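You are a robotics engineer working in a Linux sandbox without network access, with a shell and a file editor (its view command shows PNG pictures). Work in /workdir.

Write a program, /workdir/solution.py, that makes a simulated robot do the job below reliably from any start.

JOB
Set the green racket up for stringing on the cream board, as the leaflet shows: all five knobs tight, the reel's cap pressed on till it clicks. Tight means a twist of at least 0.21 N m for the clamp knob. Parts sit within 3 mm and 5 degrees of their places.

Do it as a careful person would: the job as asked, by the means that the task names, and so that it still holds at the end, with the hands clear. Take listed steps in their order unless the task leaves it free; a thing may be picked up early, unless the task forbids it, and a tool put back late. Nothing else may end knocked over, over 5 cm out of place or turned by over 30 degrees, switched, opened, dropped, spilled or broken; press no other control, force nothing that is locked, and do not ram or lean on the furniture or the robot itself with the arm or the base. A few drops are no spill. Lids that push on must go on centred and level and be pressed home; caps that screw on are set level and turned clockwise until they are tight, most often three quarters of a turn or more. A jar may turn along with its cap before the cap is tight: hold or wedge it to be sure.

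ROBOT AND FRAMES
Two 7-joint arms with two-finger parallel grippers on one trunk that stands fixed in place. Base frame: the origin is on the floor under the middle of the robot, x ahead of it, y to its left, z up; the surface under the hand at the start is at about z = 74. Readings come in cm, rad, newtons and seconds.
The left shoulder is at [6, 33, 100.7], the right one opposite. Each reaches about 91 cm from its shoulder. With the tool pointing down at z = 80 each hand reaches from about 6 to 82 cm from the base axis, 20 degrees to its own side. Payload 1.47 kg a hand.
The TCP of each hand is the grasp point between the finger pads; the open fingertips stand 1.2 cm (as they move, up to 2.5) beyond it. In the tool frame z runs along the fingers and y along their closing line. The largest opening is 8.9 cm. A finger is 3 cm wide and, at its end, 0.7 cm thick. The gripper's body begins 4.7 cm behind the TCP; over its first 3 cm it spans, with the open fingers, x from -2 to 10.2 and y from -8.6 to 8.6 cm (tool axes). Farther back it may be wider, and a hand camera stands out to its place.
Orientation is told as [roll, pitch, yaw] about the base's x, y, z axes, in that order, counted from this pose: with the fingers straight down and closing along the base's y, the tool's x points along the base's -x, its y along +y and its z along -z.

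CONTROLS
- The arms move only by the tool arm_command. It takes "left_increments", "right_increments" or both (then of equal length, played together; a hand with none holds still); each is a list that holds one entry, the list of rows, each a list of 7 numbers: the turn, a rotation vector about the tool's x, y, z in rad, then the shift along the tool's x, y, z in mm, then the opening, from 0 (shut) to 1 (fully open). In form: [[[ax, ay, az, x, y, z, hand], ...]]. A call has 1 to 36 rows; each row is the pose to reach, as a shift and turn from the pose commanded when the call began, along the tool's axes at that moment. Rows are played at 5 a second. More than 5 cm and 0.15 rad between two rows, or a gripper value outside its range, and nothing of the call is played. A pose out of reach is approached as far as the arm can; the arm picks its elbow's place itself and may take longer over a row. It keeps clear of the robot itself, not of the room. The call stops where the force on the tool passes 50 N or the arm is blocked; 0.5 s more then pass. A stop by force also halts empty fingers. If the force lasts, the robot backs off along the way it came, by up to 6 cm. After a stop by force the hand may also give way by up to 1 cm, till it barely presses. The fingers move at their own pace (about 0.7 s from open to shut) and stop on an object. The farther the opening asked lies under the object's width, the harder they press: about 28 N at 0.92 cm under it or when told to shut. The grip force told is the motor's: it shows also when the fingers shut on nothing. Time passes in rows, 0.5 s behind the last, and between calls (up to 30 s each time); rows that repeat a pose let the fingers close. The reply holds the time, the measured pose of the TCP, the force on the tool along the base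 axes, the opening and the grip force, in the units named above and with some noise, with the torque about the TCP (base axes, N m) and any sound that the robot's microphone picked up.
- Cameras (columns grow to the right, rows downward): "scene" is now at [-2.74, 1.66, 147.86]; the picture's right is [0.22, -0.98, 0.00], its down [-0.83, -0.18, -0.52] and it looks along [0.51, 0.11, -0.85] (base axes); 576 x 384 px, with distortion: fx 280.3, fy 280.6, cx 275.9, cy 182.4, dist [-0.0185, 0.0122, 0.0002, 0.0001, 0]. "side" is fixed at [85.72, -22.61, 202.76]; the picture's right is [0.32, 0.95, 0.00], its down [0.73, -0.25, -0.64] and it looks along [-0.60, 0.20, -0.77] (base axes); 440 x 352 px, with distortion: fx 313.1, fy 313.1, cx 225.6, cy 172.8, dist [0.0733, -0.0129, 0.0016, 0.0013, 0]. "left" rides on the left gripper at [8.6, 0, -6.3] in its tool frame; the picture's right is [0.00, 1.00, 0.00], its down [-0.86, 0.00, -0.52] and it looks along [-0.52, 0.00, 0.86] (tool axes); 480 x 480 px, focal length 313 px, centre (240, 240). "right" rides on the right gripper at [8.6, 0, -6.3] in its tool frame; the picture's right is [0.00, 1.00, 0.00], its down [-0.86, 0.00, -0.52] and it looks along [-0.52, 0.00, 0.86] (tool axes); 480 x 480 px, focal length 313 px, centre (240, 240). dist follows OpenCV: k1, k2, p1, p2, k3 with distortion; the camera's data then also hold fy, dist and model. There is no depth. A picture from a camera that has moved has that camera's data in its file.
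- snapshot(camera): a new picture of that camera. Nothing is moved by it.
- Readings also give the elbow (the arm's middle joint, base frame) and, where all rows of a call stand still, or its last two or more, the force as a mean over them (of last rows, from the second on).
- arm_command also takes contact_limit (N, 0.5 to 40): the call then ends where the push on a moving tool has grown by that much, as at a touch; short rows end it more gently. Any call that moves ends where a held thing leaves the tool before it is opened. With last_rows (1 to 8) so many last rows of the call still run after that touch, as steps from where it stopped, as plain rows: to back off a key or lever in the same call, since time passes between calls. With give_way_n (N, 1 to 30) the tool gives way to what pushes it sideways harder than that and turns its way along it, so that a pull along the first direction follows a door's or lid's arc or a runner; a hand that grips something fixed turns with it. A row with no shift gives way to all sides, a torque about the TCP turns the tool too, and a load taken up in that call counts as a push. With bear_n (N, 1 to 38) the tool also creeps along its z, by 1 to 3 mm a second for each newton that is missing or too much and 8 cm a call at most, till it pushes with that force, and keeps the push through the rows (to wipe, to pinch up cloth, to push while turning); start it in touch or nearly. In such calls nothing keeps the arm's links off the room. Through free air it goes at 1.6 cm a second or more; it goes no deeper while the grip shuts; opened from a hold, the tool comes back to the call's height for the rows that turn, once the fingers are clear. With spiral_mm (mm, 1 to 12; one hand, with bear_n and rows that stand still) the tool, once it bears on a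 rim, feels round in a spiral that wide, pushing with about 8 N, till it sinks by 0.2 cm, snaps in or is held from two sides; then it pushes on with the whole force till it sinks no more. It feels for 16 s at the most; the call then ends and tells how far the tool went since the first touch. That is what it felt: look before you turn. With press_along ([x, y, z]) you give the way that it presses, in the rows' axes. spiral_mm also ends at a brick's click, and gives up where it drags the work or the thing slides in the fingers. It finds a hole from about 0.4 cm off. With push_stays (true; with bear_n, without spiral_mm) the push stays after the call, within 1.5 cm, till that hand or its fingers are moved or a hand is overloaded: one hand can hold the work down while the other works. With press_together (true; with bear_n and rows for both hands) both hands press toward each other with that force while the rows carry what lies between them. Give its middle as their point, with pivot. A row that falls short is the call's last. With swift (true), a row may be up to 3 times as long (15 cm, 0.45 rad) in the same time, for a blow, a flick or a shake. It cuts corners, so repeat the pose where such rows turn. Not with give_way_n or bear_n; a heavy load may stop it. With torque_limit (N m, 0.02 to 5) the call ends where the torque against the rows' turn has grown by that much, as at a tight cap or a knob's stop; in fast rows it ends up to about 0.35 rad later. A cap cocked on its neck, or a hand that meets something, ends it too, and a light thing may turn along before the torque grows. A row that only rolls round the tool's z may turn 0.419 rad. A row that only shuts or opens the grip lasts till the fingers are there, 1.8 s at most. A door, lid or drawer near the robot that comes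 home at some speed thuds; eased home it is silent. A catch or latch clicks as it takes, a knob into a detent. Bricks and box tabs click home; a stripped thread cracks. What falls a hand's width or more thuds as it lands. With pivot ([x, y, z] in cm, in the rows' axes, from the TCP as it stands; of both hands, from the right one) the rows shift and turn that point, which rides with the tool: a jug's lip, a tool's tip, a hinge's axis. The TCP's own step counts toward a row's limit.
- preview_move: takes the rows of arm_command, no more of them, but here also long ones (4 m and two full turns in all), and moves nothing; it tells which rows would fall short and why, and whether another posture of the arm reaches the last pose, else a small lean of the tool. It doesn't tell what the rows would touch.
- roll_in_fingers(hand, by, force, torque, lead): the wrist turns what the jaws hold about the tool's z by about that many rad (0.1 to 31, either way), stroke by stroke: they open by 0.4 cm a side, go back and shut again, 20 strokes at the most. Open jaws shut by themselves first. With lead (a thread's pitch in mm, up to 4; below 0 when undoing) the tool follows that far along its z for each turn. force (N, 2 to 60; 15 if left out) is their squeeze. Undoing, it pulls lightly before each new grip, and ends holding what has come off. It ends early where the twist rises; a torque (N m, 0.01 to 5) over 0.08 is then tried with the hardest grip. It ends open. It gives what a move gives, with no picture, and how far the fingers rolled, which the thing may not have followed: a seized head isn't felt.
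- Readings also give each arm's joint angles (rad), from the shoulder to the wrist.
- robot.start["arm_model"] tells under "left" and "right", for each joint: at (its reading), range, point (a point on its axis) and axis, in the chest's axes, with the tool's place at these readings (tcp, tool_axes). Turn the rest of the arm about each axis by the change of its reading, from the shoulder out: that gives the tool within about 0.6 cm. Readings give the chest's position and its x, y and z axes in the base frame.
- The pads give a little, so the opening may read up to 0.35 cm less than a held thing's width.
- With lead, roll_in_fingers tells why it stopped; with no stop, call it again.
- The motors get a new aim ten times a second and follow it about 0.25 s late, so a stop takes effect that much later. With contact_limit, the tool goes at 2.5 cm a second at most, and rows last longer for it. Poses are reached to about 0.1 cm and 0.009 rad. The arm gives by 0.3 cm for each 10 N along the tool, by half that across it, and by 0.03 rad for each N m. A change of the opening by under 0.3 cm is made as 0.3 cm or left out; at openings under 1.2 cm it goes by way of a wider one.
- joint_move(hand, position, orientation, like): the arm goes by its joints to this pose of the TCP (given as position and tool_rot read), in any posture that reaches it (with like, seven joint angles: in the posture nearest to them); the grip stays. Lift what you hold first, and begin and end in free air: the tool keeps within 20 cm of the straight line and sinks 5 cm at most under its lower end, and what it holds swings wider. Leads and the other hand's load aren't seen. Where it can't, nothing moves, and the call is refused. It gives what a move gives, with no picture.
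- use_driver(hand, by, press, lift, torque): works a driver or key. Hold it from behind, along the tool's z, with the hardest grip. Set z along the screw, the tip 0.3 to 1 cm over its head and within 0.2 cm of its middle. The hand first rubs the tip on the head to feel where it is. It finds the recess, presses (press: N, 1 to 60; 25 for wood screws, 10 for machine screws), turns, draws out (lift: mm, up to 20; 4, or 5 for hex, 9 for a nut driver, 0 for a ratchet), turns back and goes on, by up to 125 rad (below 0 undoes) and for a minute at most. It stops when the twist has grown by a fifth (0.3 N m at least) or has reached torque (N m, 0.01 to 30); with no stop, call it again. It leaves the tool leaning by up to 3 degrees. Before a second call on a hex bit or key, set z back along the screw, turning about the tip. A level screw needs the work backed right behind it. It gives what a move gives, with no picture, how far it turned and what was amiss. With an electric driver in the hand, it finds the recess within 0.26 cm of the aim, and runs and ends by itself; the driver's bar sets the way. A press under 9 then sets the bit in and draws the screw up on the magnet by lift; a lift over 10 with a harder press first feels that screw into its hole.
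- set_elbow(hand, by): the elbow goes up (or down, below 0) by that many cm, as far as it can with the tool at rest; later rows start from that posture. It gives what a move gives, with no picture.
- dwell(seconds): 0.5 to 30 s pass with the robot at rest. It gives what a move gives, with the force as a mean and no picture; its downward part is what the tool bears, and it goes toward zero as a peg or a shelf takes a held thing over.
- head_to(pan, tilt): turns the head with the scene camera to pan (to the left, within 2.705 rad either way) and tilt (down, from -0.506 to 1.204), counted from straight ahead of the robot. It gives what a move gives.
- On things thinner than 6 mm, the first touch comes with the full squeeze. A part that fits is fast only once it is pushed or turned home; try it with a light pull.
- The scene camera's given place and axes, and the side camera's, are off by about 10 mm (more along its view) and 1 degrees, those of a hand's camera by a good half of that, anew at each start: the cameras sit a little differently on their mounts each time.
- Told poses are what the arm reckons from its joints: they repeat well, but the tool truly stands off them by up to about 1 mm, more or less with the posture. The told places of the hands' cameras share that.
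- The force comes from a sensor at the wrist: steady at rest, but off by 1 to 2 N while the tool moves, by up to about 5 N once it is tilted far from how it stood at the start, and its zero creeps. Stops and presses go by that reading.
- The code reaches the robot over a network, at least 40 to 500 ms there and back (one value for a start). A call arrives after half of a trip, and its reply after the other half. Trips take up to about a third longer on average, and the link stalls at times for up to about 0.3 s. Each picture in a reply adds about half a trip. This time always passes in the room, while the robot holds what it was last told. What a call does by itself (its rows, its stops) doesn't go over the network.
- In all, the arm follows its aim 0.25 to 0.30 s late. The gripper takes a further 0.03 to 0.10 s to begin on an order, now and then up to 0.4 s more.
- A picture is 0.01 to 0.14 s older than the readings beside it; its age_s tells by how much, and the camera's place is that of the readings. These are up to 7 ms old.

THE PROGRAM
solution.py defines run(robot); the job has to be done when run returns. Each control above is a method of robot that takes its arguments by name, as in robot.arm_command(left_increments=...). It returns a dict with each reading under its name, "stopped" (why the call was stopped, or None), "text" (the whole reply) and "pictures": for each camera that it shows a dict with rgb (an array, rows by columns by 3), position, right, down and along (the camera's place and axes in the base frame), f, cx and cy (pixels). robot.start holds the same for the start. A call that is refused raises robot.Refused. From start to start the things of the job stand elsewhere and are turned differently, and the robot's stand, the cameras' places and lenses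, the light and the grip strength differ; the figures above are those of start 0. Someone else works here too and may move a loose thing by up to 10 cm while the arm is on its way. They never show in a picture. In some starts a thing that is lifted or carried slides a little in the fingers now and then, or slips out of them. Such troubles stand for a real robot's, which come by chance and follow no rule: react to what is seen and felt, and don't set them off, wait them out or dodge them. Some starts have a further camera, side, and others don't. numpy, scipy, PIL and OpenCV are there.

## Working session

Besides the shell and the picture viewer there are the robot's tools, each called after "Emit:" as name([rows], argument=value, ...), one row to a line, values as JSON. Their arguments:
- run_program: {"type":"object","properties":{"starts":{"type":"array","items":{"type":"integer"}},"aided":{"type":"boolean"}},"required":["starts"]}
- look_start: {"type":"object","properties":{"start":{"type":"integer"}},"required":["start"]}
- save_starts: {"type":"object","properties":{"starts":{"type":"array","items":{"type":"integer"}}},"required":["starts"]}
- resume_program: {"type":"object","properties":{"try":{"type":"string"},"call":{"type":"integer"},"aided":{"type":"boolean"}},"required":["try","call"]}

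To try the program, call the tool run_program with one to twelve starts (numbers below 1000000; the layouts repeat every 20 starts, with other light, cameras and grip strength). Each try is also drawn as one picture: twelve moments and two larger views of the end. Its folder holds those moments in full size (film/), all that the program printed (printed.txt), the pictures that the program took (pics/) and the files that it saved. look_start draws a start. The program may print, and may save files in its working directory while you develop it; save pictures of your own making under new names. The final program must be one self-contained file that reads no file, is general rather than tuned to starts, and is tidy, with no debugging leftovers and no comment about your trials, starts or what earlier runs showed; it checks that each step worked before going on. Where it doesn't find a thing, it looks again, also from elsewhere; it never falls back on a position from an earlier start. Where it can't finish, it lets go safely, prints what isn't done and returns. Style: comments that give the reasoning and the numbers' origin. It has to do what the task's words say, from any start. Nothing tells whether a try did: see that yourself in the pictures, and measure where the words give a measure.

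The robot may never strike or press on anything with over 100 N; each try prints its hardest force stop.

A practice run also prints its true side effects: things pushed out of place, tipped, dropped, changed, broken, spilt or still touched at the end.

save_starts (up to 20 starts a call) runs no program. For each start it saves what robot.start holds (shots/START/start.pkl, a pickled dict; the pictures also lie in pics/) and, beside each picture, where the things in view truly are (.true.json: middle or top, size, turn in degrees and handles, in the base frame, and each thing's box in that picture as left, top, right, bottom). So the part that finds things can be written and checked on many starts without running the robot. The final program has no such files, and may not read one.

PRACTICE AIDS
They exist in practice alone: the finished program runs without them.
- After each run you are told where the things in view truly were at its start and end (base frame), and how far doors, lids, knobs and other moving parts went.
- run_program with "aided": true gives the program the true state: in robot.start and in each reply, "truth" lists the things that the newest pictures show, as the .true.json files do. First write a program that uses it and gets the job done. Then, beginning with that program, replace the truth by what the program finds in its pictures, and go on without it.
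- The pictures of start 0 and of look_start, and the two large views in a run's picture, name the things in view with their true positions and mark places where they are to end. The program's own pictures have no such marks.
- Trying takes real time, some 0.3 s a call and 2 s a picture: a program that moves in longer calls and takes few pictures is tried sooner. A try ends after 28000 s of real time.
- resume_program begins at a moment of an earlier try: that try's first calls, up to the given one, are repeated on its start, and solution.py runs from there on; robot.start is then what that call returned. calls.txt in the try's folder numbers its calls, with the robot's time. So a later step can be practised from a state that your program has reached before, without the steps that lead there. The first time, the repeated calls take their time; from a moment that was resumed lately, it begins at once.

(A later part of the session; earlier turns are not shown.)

Emit:
run_program(starts=[0,2,3,4,7,8,10,11], aided=true)

```text
start 0: the program ran to its end; ended at 3177 s after 1959 calls; force stops 0; side effects: none; picture: runs/017_start0/film.png
truly, at the start (base frame, cm): stringing board middle [37.3, 22.1, 78.3], turned -93.0 degrees; part-strung racket middle [56.5, 3.4, 77.1], turned -90.0 degrees; frame post middle [38.3, -9.1, 77.1], turned -90.0 degrees; clamp pad middle [23.8, -8.8, 75.3], turned -117.0 degrees; frame post middle [39.3, -14.8, 77.1], turned 134.0 degrees; clamp pad middle [26.7, -14.9, 75.3], turned -90.0 degrees; frame post middle [38.3, -20.7, 77.1], turned -90.0 degrees; clamp pad middle [24.3, -21.6, 75.3], turned 81.0 degrees; frame post middle [40.4, -32.7, 75.6], turned 171.0 degrees; clamp pad middle [33.4, -36.9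, 74.5], turned -144.0 degrees; shaft saddle middle [56.3, 55.9, 77.0], turned -47.0 degrees; shaft bar middle [52.5, 63.0, 75.4], turned -90.0 degrees; string reel middle [29.7, 63.2, 75.5], turned 18.0 degrees; brake ring middle [47.4, 57.2, 75.2], turned -101.0 degrees; clamp knob middle [32.5, -9.1, 75.7], turned 90.0 degrees; clamp knob middle [32.5, -14.9, 75.7], turned 90.0 degrees
truly, at the end (base frame, cm): stringing board middle [37.2, 22.1, 78.3], turned -93.0 degrees; part-strung racket middle [37.8, 32.0, 80.1], turned -93.0 degrees; frame post middle [47.5, 17.2, 78.4], turned 177.0 degrees; clamp pad middle [47.4, 17.2, 81.2], turned -128.0 degrees; frame post middle [46.8, 3.6, 78.4], turned 57.0 degrees; clamp pad middle [46.8, 3.6, 81.2], turned 132.0 degrees; frame post middle [26.6, 18.2, 78.4], turned 144.0 degrees; clamp pad middle [26.6, 18.2, 81.2], turned -161.0 degrees; frame post middle [26.0, 4.6, 78.4], turned -55.0 degrees; clamp pad middle [26.0, 4.6, 81.2], turned 49.0 degrees; shaft saddle middle [38.3, 43.1, 78.3], turned 87.0 degrees; shaft bar middle [38.3, 43.1, 81.1], turned 87.0 degrees; string reel middle [45.0, 32.8, 77.6], turned 117.0 degrees; brake ring middle [47.0, 31.5, 79.5], turned 146.0 degrees; clamp knob middle [46.8, 3.6, 82.6], turned 91.0 degrees; clamp knob middle [26.6, 18.2, 82.6], turned 57.0 degrees
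Trying again, since the grip on a pad was 2.9 wide.
Trying again, since the grip on a pad was 2.9 wide.
Trying again, since the grip on a pad was 2.9 wide.
Trying again, since the grip on a pad was 2.9 wide.
Trying again, since a ring did not go over its stud.
Trying again, since a ring did not go over its stud.
Trying again, since a ring was not found.
Trying again, since a ring was not found.
Trying again, since a ring was not found.
Trying again, since a ring was not found.
Trying again, since no way was found to take a ring.
Stopped, since a ring was not found. Not done: 1 x ring, 1 x cap
clock 3177.3

start 2: the program ran to its end; ended at 2397 s after 1189 calls; force stops 0; side effects: none; picture: runs/017_start2/film.png
truly, at the start (base frame, cm): stringing board middle [46.5, 18.0, 78.3], turned -90.0 degrees; part-strung racket middle [64.9, -3.4, 77.1], turned -91.0 degrees; frame post middle [48.3, -14.1, 77.1], turned -90.0 degrees; clamp pad middle [36.7, -15.2, 75.3], turned -139.0 degrees; frame post middle [48.3, -19.9, 77.1], turned -90.0 degrees; clamp pad middle [33.2, -33.1, 75.2], turned 55.0 degrees; frame post middle [48.3, -25.7, 77.1], turned -90.0 degrees; clamp pad middle [34.5, -25.3, 75.3], turned -180.0 degrees; frame post middle [48.2, -33.0, 77.1], turned -111.0 degrees; clamp pad middle [48.3, -43.8, 74.5], turned 161.0 degrees; shaft saddle middle [42.7, 49.4, 76.2], turned 172.0 degrees; shaft bar middle [63.3, 58.5, 75.4], turned -88.0 degrees; string reel middle [43.8, 66.4, 75.5], turned -74.0 degrees; brake ring middle [48.8, 48.2, 74.4], turned -79.0 degrees; clamp knob middle [42.5, -11.3, 75.7], turned -10.0 degrees; clamp knob middle [42.5, -19.9, 75.7], turned 90.0 degrees
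truly, at the end (base frame, cm): stringing board middle [46.5, 18.0, 78.3], turned -90.0 degrees; part-strung racket middle [46.5, 28.0, 80.1], turned -90.0 degrees; frame post middle [56.8, 13.6, 78.4], turned -180.0 degrees; clamp pad middle [56.8, 13.6, 81.2], turned 10.0 degrees; frame post middle [36.1, 13.6, 78.4], turned -159.0 degrees; clamp pad middle [36.1, 0.0, 81.2], turned -172.0 degrees; frame post middle [36.1, -0.1, 78.4], turned 15.0 degrees; clamp pad middle [56.9, 0.0, 81.2], turned -46.0 degrees; frame post middle [56.9, 0.0, 78.4], turned 114.0 degrees; clamp pad middle [36.1, 13.6, 81.2], turned 66.0 degrees; shaft saddle middle [46.5, 39.0, 78.3], turned -90.0 degrees; shaft bar middle [46.5, 39.0, 81.1], turned 90.0 degrees; string reel middle [53.7, 29.0, 77.6], turned 45.0 degrees; brake ring middle [53.7, 29.0, 79.5], turned 98.0 degrees; clamp knob middle [36.1, 13.6, 82.6], turned 74.0 degrees; clamp knob middle [48.7, 39.0, 82.7], turned 69.0 degrees
Trying again, since the right arm was held up on its way.
Trying again, since the grip on a pad was 2.9 wide.
Trying again, since the grip on a pad was 2.9 wide.
Trying again, since a ring did not go over its stud.
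The racket is set up for stringing.
clock 2396.4

start 3: the program ran to its end; ended at 3461 s after 1888 calls; force stops 0; side effects: none; picture: runs/017_start3/film.png
truly, at the start (base frame, cm): stringing board middle [41.5, 23.0, 78.3], turned -90.0 degrees; part-strung racket middle [61.0, 2.9, 77.1], turned -90.0 degrees; frame post middle [43.3, -9.1, 77.1], turned -90.0 degrees; clamp pad middle [28.2, -10.6, 75.2], turned 63.0 degrees; frame post middle [43.3, -14.9, 77.1], turned -90.0 degrees; clamp pad middle [38.5, -33.0, 74.5], turned 50.0 degrees; frame post middle [43.3, -20.7, 77.1], turned -90.0 degrees; clamp pad middle [31.7, -20.7, 75.3], turned -90.0 degrees; frame post middle [41.5, -26.0, 77.1], turned 33.0 degrees; clamp pad middle [45.0, -36.8, 74.5], turned 32.0 degrees; shaft saddle middle [61.1, 70.9, 77.0], turned -142.0 degrees; shaft bar middle [58.0, 63.8, 75.4], turned -90.0 degrees; string reel middle [45.7, 63.9, 76.0], turned -59.0 degrees; brake ring middle [43.2, 73.7, 74.4], turned 40.0 degrees; clamp knob middle [36.3, -8.0, 75.7], turned 8.0 degrees; clamp knob middle [37.5, -14.9, 75.7], turned 90.0 degrees
truly, at the end (base frame, cm): stringing board middle [40.7, -3.7, 78.3], turned -100.0 degrees; part-strung racket middle [42.3, 5.7, 80.1], turned -100.0 degrees; frame post middle [50.2, -9.9, 78.4], turned -127.0 degrees; clamp pad middle [27.4, -19.8, 81.2], turned 110.0 degrees; frame post middle [47.8, -23.4, 78.4], turned 176.0 degrees; clamp pad middle [47.9, -23.3, 81.2], turned -36.0 degrees; frame post middle [29.8, -6.4, 78.4], turned -150.0 degrees; clamp pad middle [50.1, -9.9, 81.2], turned 72.0 degrees; frame post middle [27.4, -19.8, 78.4], turned -97.0 degrees; clamp pad middle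 [29.7, -6.3, 81.2], turned 103.0 degrees; shaft saddle middle [44.2, 16.9, 78.3], turned -100.0 degrees; shaft bar middle [44.3, 16.9, 81.1], turned 80.0 degrees; string reel middle [45.7, 63.9, 76.0], turned -59.0 degrees; brake ring middle [43.2, 73.7, 74.4], turned 40.0 degrees; clamp knob middle [50.2, -9.9, 82.6], turned 82.0 degrees; clamp knob middle [47.8, -23.3, 82.6], turned 137.0 degrees
Trying again, since a post was not where it had been seen.
Trying again, since the grip on a pad was 2.9 wide.
Trying again, since the grip on a pad was 2.9 wide.
Trying again, since the grip on a pad was 2.9 wide.
A view was left out: the left arm was held up on its way
Trying again, since a knob slipped out of the fingers.
Trying again, since a knob was not found.
Trying again, since a knob was not found.
Trying again, since a knob was not found.
Trying again, since a knob was not found.
Trying again, since a knob was not found.
Trying again, since a knob was not found.
Stopped, since a knob was not found. Not done: 1 x knob, 1 x reel, 1 x ring, 1 x cap
clock 3461.1

start 4: the program ran to its end; ended at 1678 s after 1021 calls; force stops 0; side effects: none; picture: runs/017_start4/film.png
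truly, at the start (base frame, cm): stringing board middle [35.3, 23.1, 78.3], turned -89.0 degrees; part-strung racket middle [56.0, 2.9, 77.1], turned -90.0 degrees; frame post middle [38.0, -8.1, 77.1], turned -86.0 degrees; clamp pad middle [26.5, -8.9, 75.3], turned -86.0 degrees; frame post middle [31.4, -31.9, 76.3], turned -26.0 degrees; clamp pad middle [26.9, -14.7, 75.3], turned -86.0 degrees; frame post middle [39.6, -31.7, 76.3], turned -17.0 degrees; clamp pad middle [26.0, -22.2, 75.3], turned 144.0 degrees; frame post middle [39.3, -25.5, 77.1], turned -86.0 degrees; clamp pad middle [25.0, -28.7, 75.3], turned -42.0 degrees; shaft saddle middle [28.6, 67.1, 76.2], turned -47.0 degrees; shaft bar middle [52.5, 63.0, 75.4], turned -90.0 degrees; string reel middle [32.2, 56.6, 75.5], turned 15.0 degrees; brake ring middle [36.2, 72.8, 74.4], turned -117.0 degrees; clamp knob middle [32.3, -8.5, 75.7], turned 94.0 degrees; clamp knob middle [32.7, -14.3, 75.7], turned 94.0 degrees
truly, at the end (base frame, cm): stringing board middle [35.4, 23.1, 78.3], turned -90.0 degrees; part-strung racket middle [35.3, 32.9, 80.1], turned -90.0 degrees; frame post middle [45.9, 18.7, 78.4], turned 140.0 degrees; clamp pad middle [45.8, 18.6, 81.2], turned 85.0 degrees; frame post middle [25.0, 18.6, 78.4], turned -131.0 degrees; clamp pad middle [45.9, 5.1, 81.2], turned 49.0 degrees; frame post middle [25.1, 4.9, 78.4], turned -123.0 degrees; clamp pad middle [25.0, 18.5, 81.2], turned -68.0 degrees; frame post middle [45.9, 5.1, 78.4], turned -87.0 degrees; clamp pad middle [25.1, 4.9, 81.2], turned 107.0 degrees; shaft saddle middle [35.3, 44.1, 78.3], turned 90.0 degrees; shaft bar middle [35.2, 44.0, 81.1], turned 90.0 degrees; string reel middle [42.5, 34.1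, 77.6], turned 45.0 degrees; brake ring middle [42.5, 34.2, 79.5], turned 113.0 degrees; clamp knob middle [45.8, 18.7, 82.6], turned 111.0 degrees; clamp knob middle [25.0, 18.6, 82.6], turned 72.0 degrees
Trying again, since a post was not where it had been seen.
Trying again, since a reel has turned in the fingers.
Trying again, since a reel was not where it had been seen.
The racket is set up for stringing.
clock 1677.6

start 7: the program ran to its end; ended at 1885 s after 1159 calls; force stops 0; side effects: none; picture: runs/017_start7/film.png
truly, at the start (base frame, cm): stringing board middle [35.8, 29.3, 78.3], turned -91.0 degrees; part-strung racket middle [54.3, 7.5, 77.1], turned -90.0 degrees; frame post middle [37.5, -4.9, 77.1], turned -94.0 degrees; clamp pad middle [24.8, -1.4, 75.3], turned -37.0 degrees; frame post middle [37.1, -10.7, 77.1], turned -94.0 degrees; clamp pad middle [30.3, -31.0, 74.5], turned -51.0 degrees; frame post middle [36.8, -16.5, 77.1], turned -94.0 degrees; clamp pad middle [26.0, -10.8, 75.3], turned 163.0 degrees; frame post middle [37.3, -23.5, 77.1], turned 161.0 degrees; clamp pad middle [24.8, -21.5, 75.3], turned -94.0 degrees; shaft saddle middle [35.6, 78.3, 76.2], turned 12.0 degrees; shaft bar middle [52.5, 68.0, 75.4], turned -90.0 degrees; string reel middle [44.0, 60.4, 76.3], turned -168.0 degrees; brake ring middle [55.3, 73.5, 75.2], turned -133.0 degrees; clamp knob middle [31.7, -4.5, 75.7], turned 86.0 degrees; clamp knob middle [31.4, -10.3, 75.7], turned 86.0 degrees
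truly, at the end (base frame, cm): stringing board middle [35.4, 29.1, 78.3], turned -90.0 degrees; part-strung racket middle [35.5, 39.0, 80.1], turned -91.0 degrees; frame post middle [45.8, 24.7, 78.4], turned -151.0 degrees; clamp pad middle [45.8, 24.6, 81.2], turned 128.0 degrees; frame post middle [45.7, 11.0, 78.4], turned 127.0 degrees; clamp pad middle [24.9, 11.1, 81.2], turned 68.0 degrees; frame post middle [25.0, 24.7, 78.4], turned 55.0 degrees; clamp pad middle [45.7, 11.0, 81.2], turned -143.0 degrees; frame post middle [24.9, 11.1, 78.4], turned -83.0 degrees; clamp pad middle [25.0, 24.7, 81.2], turned -99.0 degrees; shaft saddle middle [35.6, 50.1, 78.3], turned 89.0 degrees; shaft bar middle [35.5, 50.1, 81.1], turned 91.0 degrees; string reel middle [42.7, 40.1, 77.6], turned 29.0 degrees; brake ring middle [42.7, 40.0, 79.5], turned 123.0 degrees; clamp knob middle [45.7, 11.0, 82.6], turned 88.0 degrees; clamp knob middle [25.0, 24.7, 82.6], turned 107.0 degrees
A view was left out: joint_move was refused: it found no way there; nothing moved
A view was left out: the right arm was held up on its way
Trying again, since a post slipped out of the fingers.
Trying again, since the left arm was held up on its way.
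Trying again, since the grip on a pad was 2.8 wide.
Trying again, since the left arm was held up on its way.
The racket is set up for stringing.
clock 1884.8

start 8: the program ran to its end; ended at 1864 s after 1124 calls; force stops 0; side effects: none; picture: runs/017_start8/film.png
truly, at the start (base frame, cm): stringing board middle [46.5, 28.0, 78.3], turned -90.0 degrees; part-strung racket middle [66.0, 7.9, 77.1], turned -90.0 degrees; frame post middle [48.3, -4.1, 77.1], turned -90.0 degrees; clamp pad middle [36.8, -29.9, 74.5], turned 12.0 degrees; frame post middle [50.6, -10.1, 77.1], turned -134.0 degrees; clamp pad middle [34.1, -4.9, 75.3], turned 92.0 degrees; frame post middle [48.3, -15.7, 77.1], turned -90.0 degrees; clamp pad middle [59.7, -29.2, 74.5], turned -107.0 degrees; frame post middle [48.3, -21.5, 77.1], turned -90.0 degrees; clamp pad middle [36.7, -21.5, 75.3], turned -90.0 degrees; shaft saddle middle [62.5, 77.5, 77.0], turned 48.0 degrees; shaft bar middle [61.8, 67.8, 75.4], turned -88.0 degrees; string reel middle [42.5, 61.5, 75.5], turned -113.0 degrees; brake ring middle [63.0, 46.3, 74.4], turned -72.0 degrees; clamp knob middle [43.0, -2.1, 75.7], turned -153.0 degrees; clamp knob middle [42.5, -9.9, 75.7], turned 90.0 degrees
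truly, at the end (base frame, cm): stringing board middle [46.2, 28.1, 78.3], turned -91.0 degrees; part-strung racket middle [46.3, 38.1, 80.1], turned -91.0 degrees; frame post middle [56.5, 23.5, 78.4], turned 91.0 degrees; clamp pad middle [35.7, 23.9, 81.2], turned -176.0 degrees; frame post middle [56.3, 9.9, 78.4], turned 80.0 degrees; clamp pad middle [56.5, 23.4, 81.2], turned 95.0 degrees; frame post middle [35.7, 23.9, 78.4], turned 126.0 degrees; clamp pad middle [35.6, 10.1, 81.2], turned -48.0 degrees; frame post middle [35.5, 10.1, 78.4], turned 45.0 degrees; clamp pad middle [56.3, 9.8, 81.2], turned 35.0 degrees; shaft saddle middle [46.5, 49.1, 78.3], turned 89.0 degrees; shaft bar middle [46.6, 49.1, 81.1], turned 89.0 degrees; string reel middle [53.5, 38.9, 77.6], turned 148.0 degrees; brake ring middle [53.6, 39.0, 79.5], turned -139.0 degrees; clamp knob middle [56.5, 23.5, 82.6], turned -136.0 degrees; clamp knob middle [56.3, 9.9, 82.6], turned 139.0 degrees
Trying again, since a pad did not go over its stud.
The racket is set up for stringing.
clock 1863.6

start 10: the program ran to its end; ended at 1920 s after 1160 calls; force stops 0; side effects: none; picture: runs/017_start10/film.png
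truly, at the start (base frame, cm): stringing board middle [37.2, 13.0, 78.3], turned -88.0 degrees; part-strung racket middle [55.6, -5.7, 77.1], turned -90.0 degrees; frame post middle [38.9, -18.8, 77.1], turned -91.0 degrees; clamp pad middle [27.3, -18.6, 75.3], turned -91.0 degrees; frame post middle [38.7, -24.6, 77.1], turned -91.0 degrees; clamp pad middle [27.1, -24.4, 75.3], turned -91.0 degrees; frame post middle [38.6, -30.4, 77.1], turned -91.0 degrees; clamp pad middle [27.0, -30.2, 75.3], turned -91.0 degrees; frame post middle [35.4, -46.4, 76.3], turned 94.0 degrees; clamp pad middle [26.9, -36.0, 75.3], turned -91.0 degrees; shaft saddle middle [46.3, 60.6, 77.0], turned -159.0 degrees; shaft bar middle [52.5, 53.0, 75.4], turned -90.0 degrees; string reel middle [42.8, 45.2, 76.3], turned -3.0 degrees; brake ring middle [30.0, 58.4, 74.4], turned -16.0 degrees; clamp knob middle [32.0, -16.7, 75.7], turned 178.0 degrees; clamp knob middle [32.9, -24.5, 75.7], turned 89.0 degrees
truly, at the end (base frame, cm): stringing board middle [37.2, 13.0, 78.3], turned -88.0 degrees; part-strung racket middle [36.9, 22.9, 80.1], turned -88.0 degrees; frame post middle [47.8, 9.0, 78.4], turned -179.0 degrees; clamp pad middle [47.8, 9.0, 81.2], turned -111.0 degrees; frame post middle [26.9, 8.2, 78.4], turned 151.0 degrees; clamp pad middle [27.5, -5.4, 81.2], turned -104.0 degrees; frame post middle [48.3, -4.6, 78.4], turned -179.0 degrees; clamp pad middle [48.3, -4.6, 81.2], turned -1.0 degrees; frame post middle [27.5, -5.4, 78.4], turned -39.0 degrees; clamp pad middle [27.0, 8.2, 81.2], turned -94.0 degrees; shaft saddle middle [36.4, 34.0, 78.3], turned -88.0 degrees; shaft bar middle [36.4, 34.0, 81.1], turned 92.0 degrees; string reel middle [42.8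, 45.2, 76.3], turned -3.0 degrees; brake ring middle [30.0, 58.4, 74.4], turned -16.0 degrees; clamp knob middle [28.7, 17.9, 77.0], turned -140.0 degrees; clamp knob middle [46.9, -24.1, 74.9], turned -157.0 degrees
Trying again, since the grip on a pad was 2.8 wide.
Trying again, since the grip on a pad was 2.8 wide.
Trying again, since the grip on a pad was 2.8 wide.
Trying again, since a place is out of the right arm's reach.
Trying again, since the grip on a pad was 2.8 wide.
Trying again, since the grip on a pad was 2.8 wide.
Trying again, since the grip on a pad was 2.8 wide.
Trying again, since the grip on a pad was 2.8 wide.
Trying again, since the grip on a pad was 2.8 wide.
Trying again, since a knob was not seen on its stud.
Trying again, since the right arm was held up on its way.
Trying again, since the right arm was held up on its way.
Trying again, since the right arm was held up on its way.
Trying again, since the right arm was held up on its way.
Trying again, since the right arm was held up on its way.
Trying again, since a knob did not go over its stud.
Stopped, since the right arm was held up on its way. Not done: 4 x knob, 1 x reel, 1 x ring, 1 x cap
clock 1920.2

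start 11: the program ran to its end; ended at 1794 s after 1189 calls; force stops 2, the hardest at 57 N; side effects: none; picture: runs/017_start11/film.png
truly, at the start (base frame, cm): stringing board middle [61.1, 13.6, 78.3], turned -90.0 degrees; part-strung racket middle [81.0, -7.1, 77.1], turned -90.0 degrees; frame post middle [63.6, -18.1, 77.1], turned -90.0 degrees; clamp pad middle [52.0, -18.0, 75.3], turned -90.0 degrees; frame post middle [68.0, -25.5, 76.8], turned -95.0 degrees; clamp pad middle [52.0, -23.8, 75.3], turned -90.0 degrees; frame post middle [63.6, -29.7, 77.1], turned -90.0 degrees; clamp pad middle [52.9, -50.8, 74.5], turned 60.0 degrees; frame post middle [64.5, -41.8, 76.3], turned -81.0 degrees; clamp pad middle [51.3, -30.1, 75.3], turned -167.0 degrees; shaft saddle middle [57.5, 60.3, 76.2], turned -81.0 degrees; shaft bar middle [77.5, 53.0, 75.4], turned -90.0 degrees; string reel middle [57.4, 46.2, 75.5], turned -13.0 degrees; brake ring middle [61.4, 53.1, 74.4], turned -155.0 degrees; clamp knob middle [57.8, -18.0, 75.7], turned 90.0 degrees; clamp knob middle [57.8, -23.8, 75.7], turned 90.0 degrees
truly, at the end (base frame, cm): stringing board middle [57.4, 20.4, 78.5], turned -80.0 degrees; part-strung racket middle [55.8, 30.4, 80.3], turned -80.0 degrees; frame post middle [68.5, 17.8, 78.8], turned -54.0 degrees; clamp pad middle [68.4, 17.7, 81.6], turned -37.0 degrees; frame post middle [50.2, 0.8, 78.4], turned -39.0 degrees; clamp pad middle [47.9, 14.2, 81.2], turned 165.0 degrees; frame post middle [70.8, 4.3, 78.8], turned 175.0 degrees; clamp pad middle [50.2, 0.8, 81.2], turned -147.0 degrees; frame post middle [47.9, 14.3, 78.4], turned 169.0 degrees; clamp pad middle [70.6, 4.3, 81.6], turned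 -13.0 degrees; shaft saddle middle [54.0, 41.0, 78.5], turned 100.0 degrees; shaft bar middle [53.9, 41.0, 81.3], turned 100.0 degrees; string reel middle [56.4, 48.8, 75.5], turned -26.0 degrees; brake ring middle [47.4, 32.3, 76.6], turned 18.0 degrees; clamp knob middle [68.9, 24.2, 77.5], turned 27.0 degrees; clamp knob middle [93.0, 10.4, 75.3], turned 80.0 degrees
Trying again, since the grip on a pad was 2.9 wide.
Trying again, since the grip on a pad was 2.9 wide.
A view was left out: the left arm was held up on its way
A view was left out: the left arm was held up on its way
A view was left out: the left arm was held up on its way
Trying again, since the left arm was held up on its way.
Trying again, since the left arm was held up on its way.
Trying again, since the left arm was held up on its way.
Trying again, since the right arm was held up on its way.
Trying again, since the left arm was held up on its way.
Trying again, since the left arm was held up on its way.
Trying again, since a knob was not where it had been seen.
Stopped, since no way was found to take a knob. Not done: 5 x knob, 1 x reel, 1 x ring, 1 x cap
clock 1793.9
```

```bash
cd /workdir; ls; wc -l src/*; ls runs | tail -20; for s in 0 2 3 4 7 8 10 11; do cp runs/017_start$s/bench.pkl benches/$s.pkl; done; cat dev_log.py
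```

```text
benches
build.py
cal0.pkl
cal1.pkl
crop.py
dev_collect.py
dev_log.py
dev_phys.py
dev_x.py
dl.py
ed.py
ex0.py
ex1.py
ex2.py
g1.py
g2.py
g3.py
g4.py
g5.py
g6.py
g7.py
geo.py
kin.py
lib.py
mock.py
mont.py
o1.txt
o2.txt
pics
q1.py
q10.py
q11.py
q12.py
q13.py
q14.py
q15.py
q16.py
q17.py
q2.py
q3.py
q4.py
q5.py
q6.py
q7.py
q8.py
q9.py
runs
shots
solution.py
src
start0
t1.py
tr.py
tr.txt
truth.pkl
v
    96 src/10_base.py
   120 src/15_view.py
   222 src/20_arm.py
   119 src/30_board.py
   136 src/40_shapes.py
   236 src/45_seeing.py
   153 src/50_bench.py
   215 src/60_plan.py
   159 src/70_crew.py
   235 src/80_handling.py
   322 src/90_job.py
  2013 total
013_start40
013_start5
013_start6
013_start60
013_start9
014_start20
015_start0
015_start14
015_start15
015_start5
016_start0
016_start14
017_start0
017_start10
017_start11
017_start2
017_start3
017_start4
017_start7
017_start8
import os, pickle, sys, time, builtins, traceback
np.set_printoptions(precision=2,suppress=True,linewidth=200)
LOG=open('log.txt','w'); G={'job':None,'views':[]}
def log(*a):
    j=G['job']; builtins.print(f"{j.link.readings['clock']:.0f}/{time.process_time():.0f}" if j else '',*a,file=LOG,flush=True)
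_print=builtins.print
def print(*a):
    log('PRINT',*a)
    if not str(a[0]).startswith('Done'): _print(*a)
def wrapm(cls,name,after=None,before=None):
    f=getattr(cls,name)
    def g(*a,**k):
        if before: before(*a,**k)
        r=f(*a,**k)
        if after: after(r,*a,**k)
        return r
    setattr(cls,name,g)
def P(p): return f"{p.shape.name}{p.centre.round(1)}t{np.degrees(tilt(p.pose)):.0f}m{p.merit:.2f}"
def hb(arm):
    j=G['job']
    return apply(inverse(arm.board),j.load_pose(arm)[:3,3]) if j.load else apply(inverse(arm.board),arm.pose[:3,3]) if arm.board is not None else ''
def st(arm): return f"{hb(arm)} F{arm.reading('ft_force')} T{arm.reading('torque')} w{arm.width}/{arm.reading('grip_force')} {(arm.link.readings['stopped'] or '')[:110]} {arm.link.readings.get('heard') or ''}"
wrapm(Crew,'__init__',lambda r,s,*a:G.update(job=s))
def pic(v,arm):
    n=len(G['views']); G['views'].append(1); pickle.dump(dict(jpg=cv2.imencode('.png',v.rgb)[1],tool=v.tool,mount=arm.mount,opening=v.opening,side=arm.side,board=arm.board,load=G['job'].load and (G['job'].load.shape.name,G['job'].load.pose)),open(f'v{n:03d}.pkl','wb')); v.n=n
wrapm(Arm,'picture',pic)
wrapm(Crew,'calibrate',lambda r,s,a:log('calibrated',a.side,len(r),a.board[:3,3],round(heading(a.board[:3,0]),4)))
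wrapm(Crew,'survey',lambda r,s,m,*a:log('survey',m,[v.n for v in r],' '.join(map(P,s.bench.loose))))
wrapm(Crew,'follow_board',lambda r,s,a:log('follow',a.board[:3,3],round(heading(a.board[:3,0]),4)))
wrapm(Job,'mount',before=lambda s,sh,seat,f:log('==',sh.name,seat[:2,3],f))
wrapm(Hands,'screw_down',before=lambda s,p,f:chosen(p,'screw'))
def chosen(plan,tag=''):
    T=plan.part.pose@plan.grip; U=plan.goal@plan.grip
    log('plan',tag,plan.arm.side,P(plan.part),f"cost{plan.cost:.1f} tilt{tilt(T@POINTING_DOWN):.2f}/{tilt(U@POINTING_DOWN):.2f} open{plan.opening:.1f} sweep{plan.sweep:.1f} tip",apply(plan.grip,(0,0,tip_reach(plan.width))),'goal',plan.goal[:3,3])
wrapm(Hands,'take',lambda r,s,p:log(' taken',st(p.arm)),lambda s,p:chosen(p))
_refine=refine
def refine(shape,pose,views,*a,**k):
    r=_refine(shape,pose,views,*a,**k); who=sys._getframe(1).f_code.co_name
    if who in('confirm','slide_on','fit_on'):
        T=views[0].tool; d=T[:3,:3].T@(r.centre-apply(pose,shape.middle))
        log('  ',who,'v',views[0].n,f'sup{r.support:.2f} d(tool)',d,'rot',T[:3,:3].T@rotation_vector(r.pose@inverse(pose)))
    return r
_cl=Hands.check_load
def cl(self,arm):
    b=self.load.pose; v=_cl(self,arm); D=self.load.pose@inverse(b)
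    log('   load v',v.n,'sup%.2f'%support_at(self.load.shape,v.tool@self.load.pose,[v]),*(() if b is self.load.pose else ('SLID',apply(self.load.pose,self.load.shape.middle)-apply(b,self.load.shape.middle),rotation_vector(D))))
    return v
Hands.check_load=cl
def dump(r,s):
    pickle.dump(dict(board=s.bench.board,rest=s.bench.rest,racket=s.bench.racket.pose,loose=[(p.shape.name,p.pose,p.merit) for p in s.bench.loose],maps=[np.packbits(m) for m in (s.bench.trays,s.bench.cloths,s.bench.bare)],arms=[(a.board,a.mount) for a in s.arms]),open('bench.pkl','wb'))
wrapm(Job,'get_bearings',dump)
_sf=Arm.set_fingers
def sf(arm,o):
    j=G['job']
    if o==0 and j.plan and j.plan.part.shape is RACKET: arm.rest(); log('   empty',st(arm))
    _sf(arm,o)
Arm.set_fingers=sf
def weigh(r,s,p):
    if p.part.shape is RACKET: p.arm.rest(); log('   weighed',st(p.arm),'grip y',apply(inverse(s.load.pose),(0,0,0)))
wrapm(Hands,'take',weigh)
def feel(r,arm,goal,*a,**k):
    if r or G['job'].load: log('   feel',r,'short',round(arm.pose[2,3]-goal[2,3],2),st(arm)[:95])
wrapm(Arm,'feel',feel)
wrapm(Arm,'bear',lambda r,arm,f,*a,**k:log('   bear',f,k,st(arm),[l for l in r['text'].split('\n') if 'spiral' in l or 'felt' in l]))
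def spun(r,arm,angle,step,*a,**k):
    if abs(angle)>.04 and (r or angle<0): log(f'   spin {angle:.2f} {step}',st(arm))
wrapm(Arm,'spin',spun)
_tw=Hands.twist
def tw(arm,axis):
    r=_tw(arm,axis); G.setdefault('tw',[]).append(round(float(r),2)); return r
Hands.twist=staticmethod(tw)
wrapm(Hands,'nip_up',lambda r,s,arm,ax:log('  nip',r,G['tw']),lambda *a:G.update(tw=[]))
wrapm(Job,'racket_misfit',lambda r,s,seat:log('misfit',r.round(2).tolist()))
wrapm(Job,'note_racket',lambda r,s,*a:log('racket',s.bench.racket and (s.bench.racket.pose[:3,3],rotation_vector(s.bench.racket.pose),round(s.bench.racket.support,2))))
_call=Link.call
def call(self,control,**k):
    try: r=_call(self,control,**k)
    except Trouble as t: log('REFUSED',t); raise
    if r.get('heard'): log('HEARD',r['heard'],control)
    if r.get('stopped') and not any(x in k for x in('contact_limit','torque_limit')): log('STOP',control,r['stopped'][:200])
    return r
Link.call=call
_run=run
def run(robot):
    try: _run(robot)
    except Exception: log(traceback.format_exc()); _print(traceback.format_exc()[-600:])
    log('end'); _print('clock',G['job'].link.readings['clock'])
```

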